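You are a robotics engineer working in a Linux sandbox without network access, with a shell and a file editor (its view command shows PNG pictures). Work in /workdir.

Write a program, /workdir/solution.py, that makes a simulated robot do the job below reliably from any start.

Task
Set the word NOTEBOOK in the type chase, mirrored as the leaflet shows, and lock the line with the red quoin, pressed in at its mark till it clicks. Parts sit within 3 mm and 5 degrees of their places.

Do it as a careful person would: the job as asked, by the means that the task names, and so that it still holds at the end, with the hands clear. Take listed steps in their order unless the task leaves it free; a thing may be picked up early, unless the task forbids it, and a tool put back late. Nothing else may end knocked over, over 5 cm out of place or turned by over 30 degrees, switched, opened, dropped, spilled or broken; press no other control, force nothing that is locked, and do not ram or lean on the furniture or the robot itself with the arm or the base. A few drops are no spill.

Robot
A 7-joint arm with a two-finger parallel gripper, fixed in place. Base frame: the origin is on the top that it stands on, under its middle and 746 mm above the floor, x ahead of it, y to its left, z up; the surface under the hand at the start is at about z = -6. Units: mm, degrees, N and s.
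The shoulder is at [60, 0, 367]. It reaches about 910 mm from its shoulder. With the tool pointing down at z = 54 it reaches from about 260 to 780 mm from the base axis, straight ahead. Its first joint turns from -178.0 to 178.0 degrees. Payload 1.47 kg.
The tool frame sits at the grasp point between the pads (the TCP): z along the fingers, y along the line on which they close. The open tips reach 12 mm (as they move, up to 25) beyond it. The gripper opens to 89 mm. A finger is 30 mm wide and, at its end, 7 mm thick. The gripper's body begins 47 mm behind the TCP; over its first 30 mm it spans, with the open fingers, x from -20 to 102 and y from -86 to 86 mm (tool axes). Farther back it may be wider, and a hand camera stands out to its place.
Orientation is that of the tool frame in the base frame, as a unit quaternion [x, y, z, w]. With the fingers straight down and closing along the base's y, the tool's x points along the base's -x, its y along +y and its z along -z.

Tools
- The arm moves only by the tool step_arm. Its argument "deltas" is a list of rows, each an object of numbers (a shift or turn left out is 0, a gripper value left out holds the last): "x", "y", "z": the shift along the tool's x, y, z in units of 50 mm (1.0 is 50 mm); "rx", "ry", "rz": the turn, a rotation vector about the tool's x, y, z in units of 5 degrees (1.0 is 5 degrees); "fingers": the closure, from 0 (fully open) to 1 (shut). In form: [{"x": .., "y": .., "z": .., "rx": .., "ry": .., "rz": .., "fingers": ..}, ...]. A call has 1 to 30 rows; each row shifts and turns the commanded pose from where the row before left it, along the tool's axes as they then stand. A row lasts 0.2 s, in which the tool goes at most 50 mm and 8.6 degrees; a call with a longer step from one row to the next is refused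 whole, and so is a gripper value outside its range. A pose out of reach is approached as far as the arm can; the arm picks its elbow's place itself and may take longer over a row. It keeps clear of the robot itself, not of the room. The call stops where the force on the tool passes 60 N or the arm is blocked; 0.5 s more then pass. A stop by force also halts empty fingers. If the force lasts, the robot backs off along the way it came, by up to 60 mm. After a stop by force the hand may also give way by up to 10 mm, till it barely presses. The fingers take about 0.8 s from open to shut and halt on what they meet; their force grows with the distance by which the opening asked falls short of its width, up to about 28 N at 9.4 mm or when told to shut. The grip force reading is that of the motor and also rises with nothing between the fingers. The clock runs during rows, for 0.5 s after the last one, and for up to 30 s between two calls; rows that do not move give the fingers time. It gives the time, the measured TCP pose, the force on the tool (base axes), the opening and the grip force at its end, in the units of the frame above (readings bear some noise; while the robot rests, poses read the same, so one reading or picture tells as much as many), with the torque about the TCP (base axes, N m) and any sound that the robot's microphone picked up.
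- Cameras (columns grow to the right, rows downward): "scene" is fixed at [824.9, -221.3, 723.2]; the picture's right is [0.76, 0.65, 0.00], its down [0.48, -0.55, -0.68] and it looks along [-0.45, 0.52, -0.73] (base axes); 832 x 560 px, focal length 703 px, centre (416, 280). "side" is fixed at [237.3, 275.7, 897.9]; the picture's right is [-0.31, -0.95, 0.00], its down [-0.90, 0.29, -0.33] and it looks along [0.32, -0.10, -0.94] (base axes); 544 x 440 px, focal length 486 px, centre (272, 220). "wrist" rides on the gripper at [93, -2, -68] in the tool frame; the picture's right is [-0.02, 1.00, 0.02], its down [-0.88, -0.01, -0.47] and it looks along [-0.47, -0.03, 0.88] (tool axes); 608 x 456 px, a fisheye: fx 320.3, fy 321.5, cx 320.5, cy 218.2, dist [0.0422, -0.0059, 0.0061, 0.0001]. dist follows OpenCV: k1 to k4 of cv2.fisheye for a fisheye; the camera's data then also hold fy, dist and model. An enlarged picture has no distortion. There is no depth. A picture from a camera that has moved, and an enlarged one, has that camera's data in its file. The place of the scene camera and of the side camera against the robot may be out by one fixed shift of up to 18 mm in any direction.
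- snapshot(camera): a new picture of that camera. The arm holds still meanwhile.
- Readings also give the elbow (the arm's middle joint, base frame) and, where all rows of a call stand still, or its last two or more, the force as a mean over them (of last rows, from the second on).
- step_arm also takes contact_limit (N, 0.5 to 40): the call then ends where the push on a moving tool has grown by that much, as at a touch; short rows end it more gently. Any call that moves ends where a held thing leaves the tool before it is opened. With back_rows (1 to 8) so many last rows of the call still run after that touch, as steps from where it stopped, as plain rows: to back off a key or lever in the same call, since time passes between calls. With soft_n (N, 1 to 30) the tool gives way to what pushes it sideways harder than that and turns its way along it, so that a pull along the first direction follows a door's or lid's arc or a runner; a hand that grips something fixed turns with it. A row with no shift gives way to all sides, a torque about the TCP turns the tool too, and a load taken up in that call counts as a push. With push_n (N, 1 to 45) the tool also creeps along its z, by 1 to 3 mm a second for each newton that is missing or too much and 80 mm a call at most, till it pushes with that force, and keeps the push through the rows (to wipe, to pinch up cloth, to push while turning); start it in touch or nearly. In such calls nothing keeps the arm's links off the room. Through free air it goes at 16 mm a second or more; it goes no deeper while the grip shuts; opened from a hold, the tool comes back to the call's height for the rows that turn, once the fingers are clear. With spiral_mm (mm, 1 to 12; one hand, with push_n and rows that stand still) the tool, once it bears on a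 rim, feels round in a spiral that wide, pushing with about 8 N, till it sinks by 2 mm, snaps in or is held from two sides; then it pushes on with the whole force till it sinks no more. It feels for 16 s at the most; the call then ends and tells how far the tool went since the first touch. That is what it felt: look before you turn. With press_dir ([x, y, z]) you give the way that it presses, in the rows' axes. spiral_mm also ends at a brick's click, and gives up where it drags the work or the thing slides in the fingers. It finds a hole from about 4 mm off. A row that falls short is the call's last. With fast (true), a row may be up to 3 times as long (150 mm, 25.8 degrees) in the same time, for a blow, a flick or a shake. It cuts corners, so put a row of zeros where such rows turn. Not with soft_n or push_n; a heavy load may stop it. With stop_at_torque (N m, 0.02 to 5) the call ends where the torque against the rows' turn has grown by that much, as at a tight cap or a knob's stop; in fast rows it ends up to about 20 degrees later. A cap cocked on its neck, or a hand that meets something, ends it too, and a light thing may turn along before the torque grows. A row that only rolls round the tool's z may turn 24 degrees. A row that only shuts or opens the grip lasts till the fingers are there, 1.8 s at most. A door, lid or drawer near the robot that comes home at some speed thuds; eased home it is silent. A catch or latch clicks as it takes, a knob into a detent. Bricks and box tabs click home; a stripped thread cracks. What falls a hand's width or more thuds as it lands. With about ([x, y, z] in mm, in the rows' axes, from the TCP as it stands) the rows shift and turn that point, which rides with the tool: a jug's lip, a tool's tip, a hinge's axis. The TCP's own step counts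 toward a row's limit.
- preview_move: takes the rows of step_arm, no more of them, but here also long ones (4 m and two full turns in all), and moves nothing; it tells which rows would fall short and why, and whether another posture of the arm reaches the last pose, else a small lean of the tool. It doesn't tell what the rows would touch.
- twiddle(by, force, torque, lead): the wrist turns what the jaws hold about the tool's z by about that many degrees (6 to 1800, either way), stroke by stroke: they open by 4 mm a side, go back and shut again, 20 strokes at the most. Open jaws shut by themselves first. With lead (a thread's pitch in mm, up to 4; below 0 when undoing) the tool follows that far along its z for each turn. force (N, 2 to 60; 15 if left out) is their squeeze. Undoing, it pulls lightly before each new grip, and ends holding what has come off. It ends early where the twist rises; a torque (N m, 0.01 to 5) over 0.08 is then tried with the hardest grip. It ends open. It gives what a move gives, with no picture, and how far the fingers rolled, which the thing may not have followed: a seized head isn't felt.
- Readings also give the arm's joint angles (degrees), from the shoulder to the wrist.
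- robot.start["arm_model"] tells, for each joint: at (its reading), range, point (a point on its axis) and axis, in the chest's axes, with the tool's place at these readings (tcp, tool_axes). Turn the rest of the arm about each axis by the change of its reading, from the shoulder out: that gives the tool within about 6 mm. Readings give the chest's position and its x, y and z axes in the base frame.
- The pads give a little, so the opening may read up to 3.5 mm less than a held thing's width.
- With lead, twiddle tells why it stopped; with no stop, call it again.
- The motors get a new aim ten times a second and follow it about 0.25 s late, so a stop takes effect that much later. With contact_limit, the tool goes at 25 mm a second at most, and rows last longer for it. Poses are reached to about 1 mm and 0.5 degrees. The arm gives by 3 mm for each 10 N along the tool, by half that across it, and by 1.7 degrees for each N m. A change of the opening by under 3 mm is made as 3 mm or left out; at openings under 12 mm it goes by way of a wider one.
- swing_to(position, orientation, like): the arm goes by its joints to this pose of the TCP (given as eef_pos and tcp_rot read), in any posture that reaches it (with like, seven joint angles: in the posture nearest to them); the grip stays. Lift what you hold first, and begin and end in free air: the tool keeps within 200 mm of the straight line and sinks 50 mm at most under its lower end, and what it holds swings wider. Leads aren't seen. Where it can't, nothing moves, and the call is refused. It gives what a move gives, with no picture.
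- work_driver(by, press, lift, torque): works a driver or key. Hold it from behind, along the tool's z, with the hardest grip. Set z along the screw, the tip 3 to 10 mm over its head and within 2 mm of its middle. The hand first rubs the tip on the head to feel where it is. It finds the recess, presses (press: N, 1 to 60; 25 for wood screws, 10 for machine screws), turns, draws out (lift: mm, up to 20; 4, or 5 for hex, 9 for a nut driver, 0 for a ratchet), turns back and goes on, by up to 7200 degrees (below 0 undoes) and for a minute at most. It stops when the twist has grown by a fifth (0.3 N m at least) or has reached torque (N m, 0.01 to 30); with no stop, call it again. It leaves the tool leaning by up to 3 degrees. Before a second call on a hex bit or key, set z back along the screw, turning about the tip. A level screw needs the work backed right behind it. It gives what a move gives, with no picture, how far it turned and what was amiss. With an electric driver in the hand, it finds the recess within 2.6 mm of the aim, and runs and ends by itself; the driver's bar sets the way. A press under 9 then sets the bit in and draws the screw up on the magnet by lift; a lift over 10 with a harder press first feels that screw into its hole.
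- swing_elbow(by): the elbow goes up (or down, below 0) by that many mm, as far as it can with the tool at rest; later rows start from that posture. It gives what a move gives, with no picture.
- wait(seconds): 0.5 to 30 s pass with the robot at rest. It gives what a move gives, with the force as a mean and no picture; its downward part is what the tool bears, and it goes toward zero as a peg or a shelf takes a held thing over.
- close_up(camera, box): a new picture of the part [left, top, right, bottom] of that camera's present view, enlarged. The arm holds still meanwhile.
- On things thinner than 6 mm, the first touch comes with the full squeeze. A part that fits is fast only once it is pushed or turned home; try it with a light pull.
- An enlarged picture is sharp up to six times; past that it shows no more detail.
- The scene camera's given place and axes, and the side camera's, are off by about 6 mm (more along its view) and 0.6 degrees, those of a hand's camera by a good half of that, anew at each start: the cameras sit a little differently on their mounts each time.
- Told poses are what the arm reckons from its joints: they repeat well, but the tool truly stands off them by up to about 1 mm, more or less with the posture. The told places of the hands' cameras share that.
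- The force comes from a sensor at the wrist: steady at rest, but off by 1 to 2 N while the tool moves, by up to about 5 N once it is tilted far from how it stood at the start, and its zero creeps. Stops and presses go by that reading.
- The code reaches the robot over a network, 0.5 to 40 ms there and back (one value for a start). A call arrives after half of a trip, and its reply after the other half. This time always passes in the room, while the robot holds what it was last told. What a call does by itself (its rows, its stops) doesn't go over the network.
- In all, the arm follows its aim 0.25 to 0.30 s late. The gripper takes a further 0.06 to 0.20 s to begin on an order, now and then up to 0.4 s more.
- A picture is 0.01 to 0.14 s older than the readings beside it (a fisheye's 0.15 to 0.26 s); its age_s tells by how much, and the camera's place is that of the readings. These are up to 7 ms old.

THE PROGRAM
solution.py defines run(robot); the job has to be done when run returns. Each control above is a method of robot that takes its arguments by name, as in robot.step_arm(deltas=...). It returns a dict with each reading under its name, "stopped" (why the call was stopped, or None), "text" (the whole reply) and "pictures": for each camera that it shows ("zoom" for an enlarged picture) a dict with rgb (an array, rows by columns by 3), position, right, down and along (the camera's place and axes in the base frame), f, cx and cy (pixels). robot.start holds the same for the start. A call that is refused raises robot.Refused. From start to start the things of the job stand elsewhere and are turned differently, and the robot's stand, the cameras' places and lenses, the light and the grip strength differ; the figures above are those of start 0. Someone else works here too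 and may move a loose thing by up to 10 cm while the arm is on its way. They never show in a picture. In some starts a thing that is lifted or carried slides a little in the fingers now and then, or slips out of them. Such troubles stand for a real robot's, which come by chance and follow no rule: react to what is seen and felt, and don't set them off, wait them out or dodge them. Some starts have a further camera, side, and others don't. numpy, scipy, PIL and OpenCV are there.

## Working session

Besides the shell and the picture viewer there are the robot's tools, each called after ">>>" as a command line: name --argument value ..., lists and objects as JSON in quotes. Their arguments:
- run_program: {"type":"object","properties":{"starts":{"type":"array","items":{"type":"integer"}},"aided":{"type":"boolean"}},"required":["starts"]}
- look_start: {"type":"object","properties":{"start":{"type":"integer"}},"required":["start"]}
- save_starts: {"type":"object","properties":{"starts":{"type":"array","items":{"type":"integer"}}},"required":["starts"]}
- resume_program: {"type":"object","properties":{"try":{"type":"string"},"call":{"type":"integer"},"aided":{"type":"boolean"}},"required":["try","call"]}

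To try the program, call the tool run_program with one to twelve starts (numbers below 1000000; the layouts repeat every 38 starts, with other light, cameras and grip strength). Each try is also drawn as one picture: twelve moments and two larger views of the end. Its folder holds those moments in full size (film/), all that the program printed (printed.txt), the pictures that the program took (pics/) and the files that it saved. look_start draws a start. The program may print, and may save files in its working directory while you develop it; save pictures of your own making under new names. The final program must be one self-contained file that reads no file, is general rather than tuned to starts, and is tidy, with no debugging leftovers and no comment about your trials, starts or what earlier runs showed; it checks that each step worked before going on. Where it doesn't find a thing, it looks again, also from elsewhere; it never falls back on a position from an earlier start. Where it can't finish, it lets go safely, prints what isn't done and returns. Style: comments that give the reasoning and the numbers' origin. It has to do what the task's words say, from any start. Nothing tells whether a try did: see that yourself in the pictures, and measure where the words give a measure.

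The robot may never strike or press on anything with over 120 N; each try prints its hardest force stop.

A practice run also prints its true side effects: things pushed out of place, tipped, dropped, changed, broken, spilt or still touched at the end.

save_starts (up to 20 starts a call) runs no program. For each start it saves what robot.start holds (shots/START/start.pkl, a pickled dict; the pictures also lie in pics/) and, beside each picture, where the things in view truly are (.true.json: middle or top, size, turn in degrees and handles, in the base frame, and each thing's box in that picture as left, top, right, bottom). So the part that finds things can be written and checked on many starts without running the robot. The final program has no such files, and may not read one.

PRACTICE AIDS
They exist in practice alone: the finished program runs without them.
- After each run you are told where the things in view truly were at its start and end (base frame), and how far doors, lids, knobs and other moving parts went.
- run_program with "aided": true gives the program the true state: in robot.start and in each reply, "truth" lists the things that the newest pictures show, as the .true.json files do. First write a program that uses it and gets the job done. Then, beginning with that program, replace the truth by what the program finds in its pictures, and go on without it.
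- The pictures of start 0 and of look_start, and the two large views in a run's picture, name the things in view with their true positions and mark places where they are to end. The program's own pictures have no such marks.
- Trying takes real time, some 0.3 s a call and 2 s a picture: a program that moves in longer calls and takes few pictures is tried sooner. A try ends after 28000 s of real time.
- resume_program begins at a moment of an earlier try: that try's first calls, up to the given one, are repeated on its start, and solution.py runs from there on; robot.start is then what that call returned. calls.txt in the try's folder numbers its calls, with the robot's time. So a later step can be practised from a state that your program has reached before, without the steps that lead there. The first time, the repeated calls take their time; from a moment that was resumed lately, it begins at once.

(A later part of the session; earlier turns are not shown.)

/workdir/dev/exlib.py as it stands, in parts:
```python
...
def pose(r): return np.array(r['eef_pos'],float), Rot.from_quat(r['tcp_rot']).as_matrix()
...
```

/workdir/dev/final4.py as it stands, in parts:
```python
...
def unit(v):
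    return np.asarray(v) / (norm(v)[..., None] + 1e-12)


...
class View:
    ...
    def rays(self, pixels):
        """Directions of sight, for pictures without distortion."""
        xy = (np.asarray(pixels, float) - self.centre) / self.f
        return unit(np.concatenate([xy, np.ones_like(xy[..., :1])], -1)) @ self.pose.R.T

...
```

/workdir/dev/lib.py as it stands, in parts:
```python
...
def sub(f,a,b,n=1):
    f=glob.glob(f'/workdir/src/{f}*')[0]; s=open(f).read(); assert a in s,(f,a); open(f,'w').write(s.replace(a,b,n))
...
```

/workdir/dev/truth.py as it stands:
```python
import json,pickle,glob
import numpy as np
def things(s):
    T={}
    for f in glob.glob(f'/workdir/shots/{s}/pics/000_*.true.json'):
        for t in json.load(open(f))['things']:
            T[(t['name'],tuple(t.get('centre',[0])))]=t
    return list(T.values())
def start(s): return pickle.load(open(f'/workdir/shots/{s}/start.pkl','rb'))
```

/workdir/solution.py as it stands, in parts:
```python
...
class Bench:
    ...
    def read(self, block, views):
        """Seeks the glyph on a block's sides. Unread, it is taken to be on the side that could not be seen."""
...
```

View /workdir/dev/a.jpg

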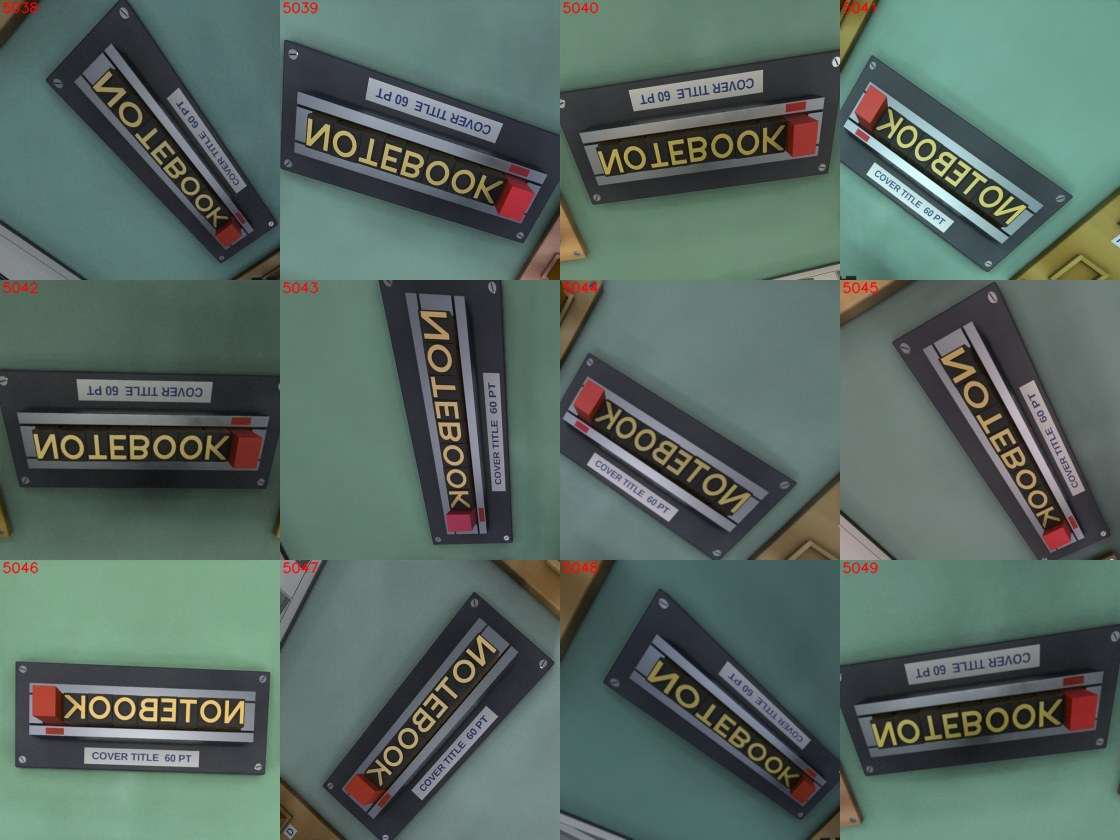

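```bash
cd /workdir/dev && python - <<'E'
from lib import sub
sub('20','''    def rays(self, pixels):
        """Directions of sight, for pictures without distortion."""
        xy = (np.asarray(pixels, float) - self.centre) / self.f
        return unit(np.concatenate([xy, np.ones_like(xy[..., :1])], -1)) @ self.pose.R.T

''','')
E
cd /workdir && cat src/*.py > solution.py && python -c "import solution" && rm -rf __pycache__ && diff solution.py dev/final4.py | wc -l; cp solution.py dev/final5.py
```

```text
6
```

>>> run_program --starts '[5050,5051,5052,5053,5054,5055,5056,5057,5058,5059,5060,5061]'

```text
start 5050: the program ran to its end; ended at 799 s after 610 calls; force stops 0; side effects: none; picture: runs/044_start5050/film.png
truly, at the start (base frame, mm): letter n type middle [595.0, 453.0, 2.0], turned 159.0 degrees; letter o type middle [612.0, 421.0, 0.0], turned 101.0 degrees; letter t type middle [251.0, 319.0, 12.0], turned 97.0 degrees; letter e type middle [207.0, 280.0, 12.0], turned 3.0 degrees; letter b type middle [347.0, 450.0, 2.0], turned -140.0 degrees; letter o type middle [707.0, 397.0, 12.0], turned 134.0 degrees; letter o type middle [593.0, 294.0, 8.0], turned -124.0 degrees; letter k type middle [733.0, 269.0, 12.0], turned 151.0 degrees; locking quoin middle [557.0, 378.0, -1.0], turned -115.0 degrees; letter d type middle [300.0, 348.0, 12.0], turned 3.0 degrees; leaflet middle [422.0, 582.0, 113.0], turned 0.0 degrees; letter a type middle [204.0, 344.0, 12.0], turned 3.0 degrees; letter l type middle [305.0, 284.0, 11.0], turned -1.0 degrees
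truly, at the end (base frame, mm): letter n type middle [538.0, 297.0, 25.0], turned -177.0 degrees; letter o type middle [456.0, 293.0, 25.0], turned 3.0 degrees; letter t type middle [503.0, 295.0, 25.0], turned 3.0 degrees; letter e type middle [488.0, 294.0, 25.0], turned 3.0 degrees; letter b type middle [473.0, 294.0, 25.0], turned 3.0 degrees; letter o type middle [437.0, 292.0, 25.0], turned 3.0 degrees; letter o type middle [520.0, 297.0, 25.0], turned -177.0 degrees; letter k type middle [418.0, 292.0, 25.0], turned 3.0 degrees; locking quoin middle [400.0, 291.0, 31.0], turned -177.0 degrees; letter l type middle [305.0, 284.0, 11.0], turned -1.0 degrees; letter d type middle [300.0, 348.0, 12.0], turned 3.0 degrees; letter a type middle [204.0, 344.0, 12.0], turned 3.0 degrees; leaflet middle [422.0, 582.0, 113.0], turned 0.0 degrees; letter p type middle [686.0, 301.0, 12.0], turned 5.0 degrees
Looking again: O slipped out of the fingers.
Looking again: O slipped out of the fingers.
NOTEBOOK is set and the quoin has clicked home.

start 5051: the program ran to its end; ended at 593 s after 451 calls; force stops 0; side effects: none; picture: runs/044_start5051/film.png
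truly, at the start (base frame, mm): letter n type middle [550.0, 209.0, 17.0], turned 63.0 degrees; letter o type middle [591.0, 219.0, 17.0], turned 11.0 degrees; letter t type middle [731.0, 111.0, 7.0], turned 156.0 degrees; letter e type middle [145.0, 179.0, 17.0], turned 2.0 degrees; letter b type middle [148.0, 282.0, 4.0], turned -79.0 degrees; letter o type middle [657.0, 212.0, 17.0], turned 22.0 degrees; letter o type middle [506.0, 45.0, 7.0], turned 176.0 degrees; letter k type middle [189.0, 194.0, 17.0], turned 0.0 degrees; locking quoin middle [440.0, 301.0, 4.0], turned 144.0 degrees; letter d type middle [232.0, 223.0, 19.0], turned 3.0 degrees; leaflet middle [363.0, 440.0, 125.0], turned 2.0 degrees; letter l type middle [236.0, 159.0, 19.0], turned 3.0 degrees; letter a type middle [136.0, 217.0, 18.0], turned 3.0 degrees; letter p type middle [619.0, 182.0, 18.0], turned -13.0 degrees
truly, at the end (base frame, mm): letter n type middle [466.0, 174.0, 27.0], turned 3.0 degrees; letter o type middle [390.0, 170.0, 27.0], turned 3.0 degrees; letter t type middle [433.0, 173.0, 27.0], turned 3.0 degrees; letter e type middle [420.0, 172.0, 27.0], turned 3.0 degrees; letter b type middle [406.0, 171.0, 27.0], turned 3.0 degrees; letter o type middle [373.0, 169.0, 27.0], turned 3.0 degrees; letter o type middle [449.0, 174.0, 27.0], turned -177.0 degrees; letter k type middle [356.0, 168.0, 27.0], turned 3.0 degrees; locking quoin middle [339.0, 167.0, 33.0], turned 3.0 degrees; letter d type middle [232.0, 223.0, 19.0], turned 3.0 degrees; letter l type middle [236.0, 159.0, 19.0], turned 3.0 degrees; leaflet middle [363.0, 440.0, 125.0], turned 2.0 degrees; letter p type middle [619.0, 182.0, 18.0], turned -13.0 degrees; letter a type middle [136.0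, 217.0, 18.0], turned 3.0 degrees
NOTEBOOK is set and the quoin has clicked home.

start 5052: the program ran to its end; ended at 643 s after 477 calls; force stops 0; side effects: none; picture: runs/044_start5052/film.png
truly, at the start (base frame, mm): letter n type middle [375.0, -397.0, 9.0], turned 172.0 degrees; letter o type middle [444.0, -628.0, 9.0], turned 46.0 degrees; letter t type middle [276.0, -682.0, 5.0], turned 127.0 degrees; letter e type middle [289.0, -102.0, 19.0], turned -87.0 degrees; letter b type middle [456.0, -81.0, 9.0], turned 168.0 degrees; letter o type middle [393.0, -655.0, 19.0], turned -166.0 degrees; letter o type middle [327.0, -507.0, 19.0], turned 114.0 degrees; letter k type middle [328.0, -143.0, 19.0], turned 162.0 degrees; locking quoin middle [439.0, -310.0, 6.0], turned 5.0 degrees; letter p type middle [296.0, -584.0, 20.0], turned -85.0 degrees
truly, at the end (base frame, mm): letter n type middle [297.0, -433.0, 31.0], turned 91.0 degrees; letter o type middle [296.0, -353.0, 31.0], turned 91.0 degrees; letter t type middle [296.0, -399.0, 31.0], turned -89.0 degrees; letter e type middle [296.0, -384.0, 31.0], turned -89.0 degrees; letter b type middle [296.0, -370.0, 31.0], turned -89.0 degrees; letter o type middle [295.0, -334.0, 31.0], turned -89.0 degrees; letter o type middle [297.0, -415.0, 31.0], turned 91.0 degrees; letter k type middle [295.0, -317.0, 31.0], turned -89.0 degrees; locking quoin middle [295.0, -299.0, 37.0], turned -89.0 degrees; letter l type middle [292.0, -199.0, 20.0], turned -89.0 degrees; letter d type middle [356.0, -198.0, 19.0], turned -89.0 degrees; letter a type middle [354.0, -102.0, 19.0], turned -89.0 degrees; leaflet middle [571.0, -379.0, 128.0], turned -90.0 degrees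; letter p type middle [296.0, -584.0, 20.0], turned -85.0 degrees
NOTEBOOK is set and the quoin has clicked home.

start 5053: the program ran to its end; ended at 1096 s after 856 calls; force stops 0; side effects: none; picture: runs/044_start5053/film.png
truly, at the start (base frame, mm): letter n type middle [472.0, -29.0, 6.0], turned -83.0 degrees; letter o type middle [656.0, -99.0, 6.0], turned -15.0 degrees; letter t type middle [662.0, -279.0, 2.0], turned -125.0 degrees; letter e type middle [194.0, 81.0, 16.0], turned -39.0 degrees; letter b type middle [324.0, 178.0, 6.0], turned -42.0 degrees; letter o type middle [701.0, -233.0, 4.0], turned -59.0 degrees; letter o type middle [501.0, -137.0, 17.0], turned 80.0 degrees; letter k type middle [248.0, 78.0, 16.0], turned -24.0 degrees; locking quoin middle [414.0, 17.0, 2.0], turned -60.0 degrees; leaflet middle [579.0, 135.0, 128.0], turned -39.0 degrees; letter d type middle [309.0, 69.0, 15.0], turned -39.0 degrees; letter l type middle [268.0, 20.0, 15.0], turned -39.0 degrees; letter a type middle [235.0, 130.0, 16.0], turned -39.0 degrees; letter p type middle [563.0, -223.0, 16.0], turned -39.0 degrees
truly, at the end (base frame, mm): letter n type middle [453.0, -130.0, 29.0], turned 141.0 degrees; letter o type middle [387.0, -76.0, 29.0], turned -39.0 degrees; letter t type middle [425.0, -107.0, 29.0], turned -39.0 degrees; letter e type middle [413.0, -97.0, 29.0], turned -39.0 degrees; letter b type middle [401.0, -87.0, 29.0], turned -39.0 degrees; letter o type middle [372.0, -64.0, 29.0], turned -39.0 degrees; letter o type middle [439.0, -118.0, 29.0], turned 141.0 degrees; letter k type middle [358.0, -52.0, 29.0], turned -39.0 degrees; locking quoin middle [344.0, -40.0, 36.0], turned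 -39.0 degrees; letter d type middle [309.0, 69.0, 15.0], turned -39.0 degrees; letter l type middle [268.0, 20.0, 15.0], turned -39.0 degrees; leaflet middle [579.0, 135.0, 128.0], turned -39.0 degrees; letter p type middle [563.0, -223.0, 16.0], turned -39.0 degrees; letter a type middle [235.0, 130.0, 16.0], turned -39.0 degrees
Looking again: N slipped out of the fingers.
Looking again: O slipped out of the fingers.
Looking again: B slipped out of the fingers.
Looking again: quoin slipped out of the fingers.
NOTEBOOK is set and the quoin has clicked home.

start 5054: the program ran to its end; ended at 617 s after 462 calls; force stops 0; side effects: none; picture: runs/044_start5054/film.png
truly, at the start (base frame, mm): letter n type middle [479.0, 286.0, 6.0], turned 69.0 degrees; letter o type middle [545.0, 275.0, 6.0], turned 60.0 degrees; letter t type middle [716.0, 198.0, 16.0], turned -84.0 degrees; letter e type middle [203.0, 208.0, 16.0], turned -5.0 degrees; letter b type middle [283.0, 337.0, 6.0], turned 158.0 degrees; letter o type middle [669.0, 330.0, 6.0], turned 16.0 degrees; letter o type middle [552.0, 213.0, 17.0], turned -168.0 degrees; letter k type middle [229.0, 168.0, 16.0], turned -106.0 degrees; locking quoin middle [393.0, 320.0, 3.0], turned -171.0 degrees; letter d type middle [304.0, 262.0, 16.0], turned -5.0 degrees; letter l type middle [298.0, 199.0, 15.0], turned -5.0 degrees; leaflet middle [506.0, 480.0, 119.0], turned -5.0 degrees; letter a type middle [209.0, 271.0, 15.0], turned -5.0 degrees; letter p type middle [679.0, 163.0, 16.0], turned -5.0 degrees
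truly, at the end (base frame, mm): letter n type middle [535.0, 178.0, 29.0], turned -5.0 degrees; letter o type middle [516.0, 180.0, 29.0], turned -5.0 degrees; letter t type middle [499.0, 181.0, 29.0], turned -5.0 degrees; letter e type middle [484.0, 183.0, 29.0], turned -5.0 degrees; letter b type middle [468.0, 184.0, 29.0], turned -5.0 degrees; letter o type middle [431.0, 188.0, 29.0], turned -5.0 degrees; letter o type middle [451.0, 186.0, 29.0], turned 175.0 degrees; letter k type middle [413.0, 190.0, 29.0], turned -5.0 degrees; locking quoin middle [394.0, 191.0, 36.0], turned 175.0 degrees; letter l type middle [298.0, 199.0, 15.0], turned -5.0 degrees; letter d type middle [304.0, 262.0, 16.0], turned -5.0 degrees; letter a type middle [209.0, 271.0, 15.0], turned -5.0 degrees; letter p type middle [679.0, 163.0, 16.0], turned -5.0 degrees; leaflet middle [506.0, 480.0, 119.0], turned -5.0 degrees
Looking again: the fingers did not shut squarely on quoin.
NOTEBOOK is set and the quoin has clicked home.

start 5055: the program ran to its end; ended at 685 s after 522 calls; force stops 0; side effects: none; picture: runs/044_start5055/film.png
truly, at the start (base frame, mm): letter n type middle [628.0, 222.0, 5.0], turned -147.0 degrees; letter o type middle [657.0, 76.0, 15.0], turned -5.0 degrees; letter t type middle [809.0, 161.0, 5.0], turned -77.0 degrees; letter e type middle [182.0, 94.0, 15.0], turned -7.0 degrees; letter b type middle [252.0, 216.0, 5.0], turned 5.0 degrees; letter o type middle [722.0, 162.0, 5.0], turned -56.0 degrees; letter o type middle [561.0, 24.0, 9.0], turned -90.0 degrees; letter k type middle [205.0, 28.0, 4.0], turned 173.0 degrees; locking quoin middle [424.0, 177.0, 2.0], turned -175.0 degrees; leaflet middle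 [401.0, 348.0, 116.0], turned 2.0 degrees; letter d type middle [285.0, 146.0, 15.0], turned -7.0 degrees; letter a type middle [190.0, 157.0, 15.0], turned -7.0 degrees; letter l type middle [278.0, 83.0, 15.0], turned -7.0 degrees
truly, at the end (base frame, mm): letter n type middle [511.0, 57.0, 27.0], turned 173.0 degrees; letter o type middle [430.0, 66.0, 27.0], turned -7.0 degrees; letter t type middle [477.0, 61.0, 27.0], turned -7.0 degrees; letter e type middle [462.0, 63.0, 27.0], turned -7.0 degrees; letter b type middle [448.0, 65.0, 27.0], turned -7.0 degrees; letter o type middle [412.0, 68.0, 27.0], turned -7.0 degrees; letter o type middle [494.0, 59.0, 27.0], turned -7.0 degrees; letter k type middle [394.0, 71.0, 27.0], turned -7.0 degrees; locking quoin middle [376.0, 73.0, 34.0], turned 173.0 degrees; letter d type middle [285.0, 146.0, 15.0], turned -7.0 degrees; letter l type middle [278.0, 83.0, 15.0], turned -7.0 degrees; leaflet middle [401.0, 348.0, 116.0], turned 2.0 degrees; letter p type middle [657.0, 38.0, 15.0], turned -7.0 degrees; letter a type middle [190.0, 157.0, 15.0], turned -7.0 degrees
NOTEBOOK is set and the quoin has clicked home.

start 5056: the program ran to its end; ended at 558 s after 438 calls; force stops 0; side effects: none; picture: runs/044_start5056/film.png
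truly, at the start (base frame, mm): letter n type middle [473.0, -180.0, 5.0], turned -71.0 degrees; letter o type middle [587.0, -302.0, 15.0], turned 106.0 degrees; letter t type middle [444.0, -526.0, 5.0], turned -96.0 degrees; letter e type middle [222.0, -62.0, 15.0], turned -39.0 degrees; letter b type middle [338.0, 8.0, 5.0], turned 2.0 degrees; letter o type middle [657.0, -364.0, 15.0], turned 142.0 degrees; letter o type middle [456.0, -347.0, 7.0], turned 137.0 degrees; letter k type middle [262.0, -72.0, 15.0], turned -52.0 degrees; locking quoin middle [413.0, -133.0, 1.0], turned -33.0 degrees; letter l type middle [264.0, -124.0, 15.0], turned -43.0 degrees; letter d type middle [308.0, -78.0, 15.0], turned -43.0 degrees; letter p type middle [542.0, -385.0, 16.0], turned -43.0 degrees; letter a type middle [238.0, -12.0, 14.0], turned -43.0 degrees
truly, at the end (base frame, mm): letter n type middle [438.0, -285.0, 28.0], turned -43.0 degrees; letter o type middle [377.0, -228.0, 28.0], turned 137.0 degrees; letter t type middle [412.0, -261.0, 28.0], turned -43.0 degrees; letter e type middle [401.0, -251.0, 28.0], turned -43.0 degrees; letter b type middle [390.0, -240.0, 28.0], turned -43.0 degrees; letter o type middle [363.0, -215.0, 28.0], turned 137.0 degrees; letter o type middle [425.0, -272.0, 28.0], turned 137.0 degrees; letter k type middle [350.0, -202.0, 28.0], turned -43.0 degrees; locking quoin middle [336.0, -189.0, 34.0], turned -43.0 degrees; letter d type middle [308.0, -78.0, 15.0], turned -43.0 degrees; letter l type middle [264.0, -124.0, 15.0], turned -43.0 degrees; leaflet middle [615.0, -60.0, 127.0], turned -43.0 degrees; letter p type middle [542.0, -385.0, 16.0], turned -43.0 degrees; letter a type middle [238.0, -12.0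, 14.0], turned -43.0 degrees
NOTEBOOK is set and the quoin has clicked home.

start 5057: the program ran to its end; ended at 547 s after 417 calls; force stops 0; side effects: none; picture: runs/044_start5057/film.png
truly, at the start (base frame, mm): letter n type middle [663.0, 291.0, 4.0], turned 53.0 degrees; letter o type middle [704.0, 168.0, 14.0], turned 13.0 degrees; letter t type middle [746.0, 51.0, 4.0], turned 20.0 degrees; letter e type middle [225.0, 64.0, 4.0], turned 47.0 degrees; letter b type middle [251.0, 253.0, 14.0], turned -6.0 degrees; letter o type middle [723.0, 263.0, 3.0], turned 5.0 degrees; letter o type middle [499.0, 255.0, 4.0], turned -140.0 degrees; letter k type middle [223.0, 210.0, 14.0], turned -16.0 degrees; locking quoin middle [545.0, 282.0, 1.0], turned 120.0 degrees; letter l type middle [290.0, 183.0, 15.0], turned -5.0 degrees; letter p type middle [672.0, 143.0, 15.0], turned -6.0 degrees; letter d type middle [299.0, 247.0, 14.0], turned -6.0 degrees; letter a type middle [203.0, 258.0, 16.0], turned -6.0 degrees; leaflet middle [442.0, 459.0, 124.0], turned -5.0 degrees
truly, at the end (base frame, mm): letter n type middle [522.0, 161.0, 25.0], turned -6.0 degrees; letter o type middle [445.0, 169.0, 25.0], turned -6.0 degrees; letter t type middle [489.0, 164.0, 25.0], turned -6.0 degrees; letter e type middle [475.0, 165.0, 25.0], turned -6.0 degrees; letter b type middle [461.0, 167.0, 25.0], turned -6.0 degrees; letter o type middle [428.0, 171.0, 25.0], turned -6.0 degrees; letter o type middle [505.0, 162.0, 25.0], turned 174.0 degrees; letter k type middle [411.0, 173.0, 25.0], turned -6.0 degrees; locking quoin middle [394.0, 175.0, 31.0], turned 173.0 degrees; letter l type middle [290.0, 183.0, 15.0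], turned -5.0 degrees; letter d type middle [299.0, 247.0, 14.0], turned -6.0 degrees; letter a type middle [203.0, 258.0, 16.0], turned -6.0 degrees; letter p type middle [672.0, 143.0, 15.0], turned -6.0 degrees; leaflet middle [442.0, 459.0, 124.0], turned -5.0 degrees
NOTEBOOK is set and the quoin has clicked home.

start 5058: the program ran to its end; ended at 1301 s after 1046 calls; force stops 0; side effects: none; picture: runs/044_start5058/film.png
truly, at the start (base frame, mm): letter n type middle [569.0, 445.0, 3.0], turned 61.0 degrees; letter o type middle [634.0, 452.0, 3.0], turned -144.0 degrees; letter t type middle [723.0, 336.0, 2.0], turned 92.0 degrees; letter e type middle [142.0, 258.0, 13.0], turned 5.0 degrees; letter b type middle [146.0, 432.0, 3.0], turned 136.0 degrees; letter o type middle [715.0, 414.0, 2.0], turned -77.0 degrees; letter o type middle [425.0, 190.0, 3.0], turned 130.0 degrees; letter k type middle [190.0, 262.0, 13.0], turned 5.0 degrees; locking quoin middle [440.0, 376.0, -1.0], turned -91.0 degrees; letter p type middle [615.0, 301.0, 13.0], turned 12.0 degrees; letter l type middle [241.0, 267.0, 13.0], turned 15.0 degrees; letter d type middle [232.0, 330.0, 14.0], turned 5.0 degrees; leaflet middle [408.0, 572.0, 122.0], turned 5.0 degrees; letter a type middle [136.0, 322.0, 13.0], turned 5.0 degrees
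truly, at the end (base frame, mm): letter n type middle [469.0, 289.0, 24.0], turned 5.0 degrees; letter o type middle [390.0, 282.0, 24.0], turned 5.0 degrees; letter t type middle [436.0, 286.0, 24.0], turned 5.0 degrees; letter e type middle [422.0, 285.0, 24.0], turned 5.0 degrees; letter b type middle [407.0, 284.0, 24.0], turned 5.0 degrees; letter o type middle [373.0, 281.0, 24.0], turned -175.0 degrees; letter o type middle [452.0, 288.0, 24.0], turned -175.0 degrees; letter k type middle [355.0, 279.0, 24.0], turned 5.0 degrees; locking quoin middle [338.0, 278.0, 30.0], turned -174.0 degrees; letter l type middle [241.0, 267.0, 13.0], turned 15.0 degrees; letter d type middle [232.0, 330.0, 14.0], turned 5.0 degrees; letter a type middle [136.0, 322.0, 13.0], turned 5.0 degrees; leaflet middle [408.0, 572.0, 122.0], turned 5.0 degrees; letter p type middle [615.0, 301.0, 13.0], turned 12.0 degrees
Looking again: T slipped out of the fingers.
Looking again: a block slipped out of the fingers.
Looking again: a block slipped out of the fingers.
Looking again: B slipped out of the fingers.
Looking again: B slipped out of the fingers.
Looking again: O slipped out of the fingers.
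Looking again: O slipped out of the fingers.
Looking again: the fingers did not shut squarely on quoin.
NOTEBOOK is set and the quoin has clicked home.

start 5059: the program ran to its end; ended at 826 s after 644 calls; force stops 0; side effects: none; picture: runs/044_start5059/film.png
truly, at the start (base frame, mm): letter n type middle [636.0, 283.0, 16.0], turned -150.0 degrees; letter o type middle [553.0, 306.0, 6.0], turned 27.0 degrees; letter t type middle [734.0, 214.0, 16.0], turned -15.0 degrees; letter e type middle [208.0, 200.0, 16.0], turned -2.0 degrees; letter b type middle [252.0, 347.0, 6.0], turned 162.0 degrees; letter o type middle [733.0, 311.0, 5.0], turned -5.0 degrees; letter o type middle [535.0, 228.0, 15.0], turned 15.0 degrees; letter k type middle [256.0, 198.0, 16.0], turned -2.0 degrees; locking quoin middle [451.0, 281.0, 2.0], turned -96.0 degrees; letter d type middle [308.0, 259.0, 16.0], turned -2.0 degrees; leaflet middle [453.0, 484.0, 119.0], turned -3.0 degrees; letter l type middle [304.0, 196.0, 15.0], turned -2.0 degrees; letter a type middle [210.0, 264.0, 16.0], turned -2.0 degrees; letter p type middle [688.0, 181.0, 15.0], turned 0.0 degrees
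truly, at the end (base frame, mm): letter n type middle [537.0, 190.0, 27.0], turned 178.0 degrees; letter o type middle [520.0, 191.0, 27.0], turned -2.0 degrees; letter t type middle [503.0, 191.0, 27.0], turned -2.0 degrees; letter e type middle [489.0, 192.0, 27.0], turned -2.0 degrees; letter b type middle [474.0, 192.0, 27.0], turned -2.0 degrees; letter o type middle [440.0, 194.0, 27.0], turned 178.0 degrees; letter o type middle [458.0, 193.0, 27.0], turned -2.0 degrees; letter k type middle [422.0, 194.0, 27.0], turned -2.0 degrees; locking quoin middle [405.0, 195.0, 33.0], turned -2.0 degrees; letter l type middle [304.0, 196.0, 15.0], turned -2.0 degrees; letter d type middle [308.0, 259.0, 16.0], turned -2.0 degrees; letter a type middle [210.0, 264.0, 16.0], turned -2.0 degrees; leaflet middle [453.0, 484.0, 119.0], turned -3.0 degrees; letter p type middle [688.0, 181.0, 15.0], turned 0.0 degrees
Looking again: N slipped out of the fingers.
Looking again: T slipped out of the fingers.
Looking again: O slipped out of the fingers.
Looking again: quoin slipped out of the fingers.
NOTEBOOK is set and the quoin has clicked home.

start 5060: the program ran to its end; ended at 642 s after 491 calls; force stops 0; side effects: none; picture: runs/044_start5060/film.png
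truly, at the start (base frame, mm): letter n type middle [639.0, 167.0, 13.0], turned -49.0 degrees; letter o type middle [606.0, 269.0, 3.0], turned 97.0 degrees; letter t type middle [783.0, 114.0, 13.0], turned 23.0 degrees; letter e type middle [231.0, 147.0, 13.0], turned -3.0 degrees; letter b type middle [304.0, 265.0, 0.0], turned 39.0 degrees; letter o type middle [838.0, 286.0, 3.0], turned 35.0 degrees; letter o type middle [670.0, 88.0, 13.0], turned -80.0 degrees; letter k type middle [275.0, 172.0, 13.0], turned 11.0 degrees; locking quoin middle [402.0, 238.0, 0.0], turned -101.0 degrees; letter l type middle [326.0, 142.0, 14.0], turned -3.0 degrees; letter d type middle [330.0, 206.0, 14.0], turned -3.0 degrees; letter p type middle [708.0, 120.0, 13.0], turned -3.0 degrees; leaflet middle [502.0, 424.0, 132.0], turned -3.0 degrees; letter a type middle [234.0, 211.0, 13.0], turned -3.0 degrees
truly, at the end (base frame, mm): letter n type middle [558.0, 130.0, 24.0], turned -3.0 degrees; letter o type middle [541.0, 131.0, 24.0], turned 177.0 degrees; letter t type middle [525.0, 133.0, 24.0], turned -3.0 degrees; letter e type middle [511.0, 134.0, 24.0], turned -3.0 degrees; letter b type middle [497.0, 134.0, 24.0], turned -3.0 degrees; letter o type middle [463.0, 136.0, 24.0], turned -3.0 degrees; letter o type middle [480.0, 135.0, 24.0], turned 177.0 degrees; letter k type middle [446.0, 137.0, 24.0], turned -3.0 degrees; locking quoin middle [429.0, 138.0, 30.0], turned 177.0 degrees; letter l type middle [326.0, 142.0, 14.0], turned -3.0 degrees; letter d type middle [330.0, 206.0, 14.0], turned -3.0 degrees; letter a type middle [234.0, 211.0, 13.0], turned -3.0 degrees; letter p type middle [708.0, 120.0, 13.0], turned -3.0 degrees; leaflet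 middle [502.0, 424.0, 132.0], turned -3.0 degrees
Looking again: O is not where it was.
NOTEBOOK is set and the quoin has clicked home.

start 5061: the program ran to its end; ended at 592 s after 441 calls; force stops 0; side effects: none; picture: runs/044_start5061/film.png
truly, at the start (base frame, mm): letter n type middle [453.0, 312.0, 6.0], turned 78.0 degrees; letter o type middle [631.0, 309.0, 6.0], turned -133.0 degrees; letter t type middle [673.0, 5.0, 6.0], turned 146.0 degrees; letter e type middle [217.0, 135.0, 16.0], turned 4.0 degrees; letter b type middle [245.0, 275.0, 6.0], turned 157.0 degrees; letter o type middle [738.0, 270.0, 16.0], turned -15.0 degrees; letter o type middle [474.0, 226.0, 6.0], turned 78.0 degrees; letter k type middle [266.0, 109.0, 16.0], turned -134.0 degrees; locking quoin middle [386.0, 211.0, 3.0], turned -104.0 degrees; letter l type middle [310.0, 143.0, 18.0], turned 10.0 degrees; letter d type middle [309.0, 206.0, 17.0], turned 4.0 degrees; letter a type middle [213.0, 199.0, 17.0], turned 4.0 degrees; leaflet middle [449.0, 451.0, 122.0], turned 6.0 degrees
truly, at the end (base frame, mm): letter n type middle [543.0, 160.0, 27.0], turned 4.0 degrees; letter o type middle [467.0, 154.0, 27.0], turned -176.0 degrees; letter t type middle [510.0, 157.0, 27.0], turned 4.0 degrees; letter e type middle [497.0, 156.0, 27.0], turned 4.0 degrees; letter b type middle [483.0, 155.0, 27.0], turned 4.0 degrees; letter o type middle [450.0, 153.0, 27.0], turned -176.0 degrees; letter o type middle [526.0, 158.0, 27.0], turned -176.0 degrees; letter k type middle [433.0, 152.0, 27.0], turned 4.0 degrees; locking quoin middle [416.0, 151.0, 33.0], turned -176.0 degrees; letter d type middle [309.0, 206.0, 17.0],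 turned 4.0 degrees; letter l type middle [310.0, 143.0, 18.0], turned 10.0 degrees; leaflet middle [449.0, 451.0, 122.0], turned 6.0 degrees; letter p type middle [694.0, 168.0, 18.0], turned 4.0 degrees; letter a type middle [213.0, 199.0, 17.0], turned 4.0 degrees
Looking again: the fingers did not shut squarely on N.
NOTEBOOK is set and the quoin has clicked home.
```

```bash
cd /workdir && cmp solution.py dev/final5.py && echo same && python3 -c "import ast;ast.parse(open('solution.py').read());print('parses')" && wc -l solution.py && ls -d runs/044_start* && ls runs/044_start5050 && ls runs/044_start5050/pics | tail -5
```

```text
same
parses
2000 solution.py
runs/044_start5050
runs/044_start5051
runs/044_start5052
runs/044_start5053
runs/044_start5054
runs/044_start5055
runs/044_start5056
runs/044_start5057
runs/044_start5058
runs/044_start5059
runs/044_start5060
runs/044_start5061
calls.txt
film
film.png
pics
printed.txt
solution.py
654_zoom.png
657_zoom.json
657_zoom.png
660_zoom.json
660_zoom.png
```

```bash
cd /workdir && for d in runs/044_start*; do cmp -s $d/solution.py solution.py && echo "$d same: $(tail -n 1 $d/printed.txt)"; done
python3 - <<'E'
import glob
from PIL import Image, ImageDraw
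ims=[]
for d in sorted(glob.glob('runs/044_start*')):
    ps=sorted(glob.glob(d+'/pics/*_zoom.png'), key=lambda p:int(p.split('/')[-1].split('_')[0]))
    im=Image.open(ps[-1]).convert('RGB'); im.thumbnail((480,360))
    ImageDraw.Draw(im).text((4,4),d[-4:],fill=(255,255,0))
    ims.append(im)
W=Image.new('RGB',(480*4,360*3))
for i,im in enumerate(ims): W.paste(im,((i%4)*480,(i//4)*360))
W.save('dev/montage044.png')
E
```

```text
runs/044_start5050 same: NOTEBOOK is set and the quoin has clicked home.
runs/044_start5051 same: NOTEBOOK is set and the quoin has clicked home.
runs/044_start5052 same: NOTEBOOK is set and the quoin has clicked home.
runs/044_start5053 same: NOTEBOOK is set and the quoin has clicked home.
runs/044_start5054 same: NOTEBOOK is set and the quoin has clicked home.
runs/044_start5055 same: NOTEBOOK is set and the quoin has clicked home.
runs/044_start5056 same: NOTEBOOK is set and the quoin has clicked home.
runs/044_start5057 same: NOTEBOOK is set and the quoin has clicked home.
runs/044_start5058 same: NOTEBOOK is set and the quoin has clicked home.
runs/044_start5059 same: NOTEBOOK is set and the quoin has clicked home.
runs/044_start5060 same: NOTEBOOK is set and the quoin has clicked home.
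runs/044_start5061 same: NOTEBOOK is set and the quoin has clicked home.
```

View /workdir/dev/montage044.png

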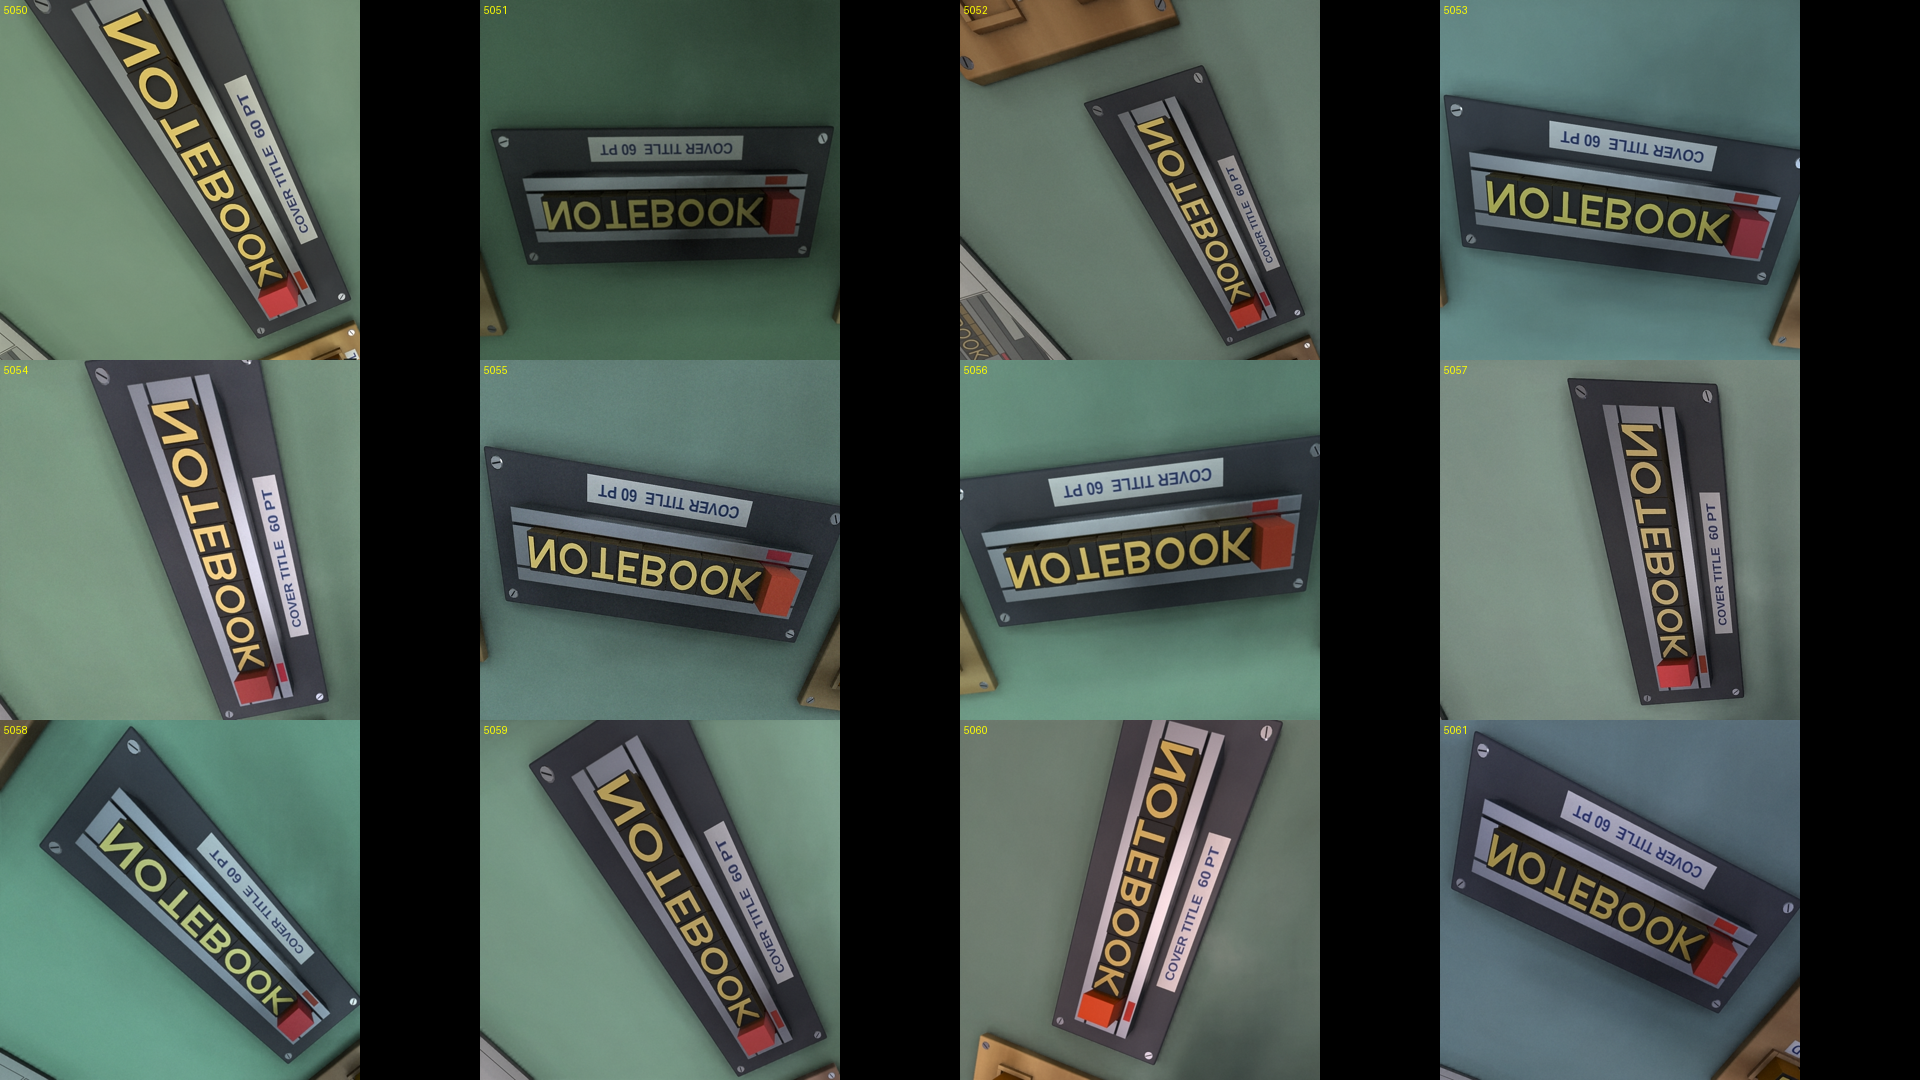

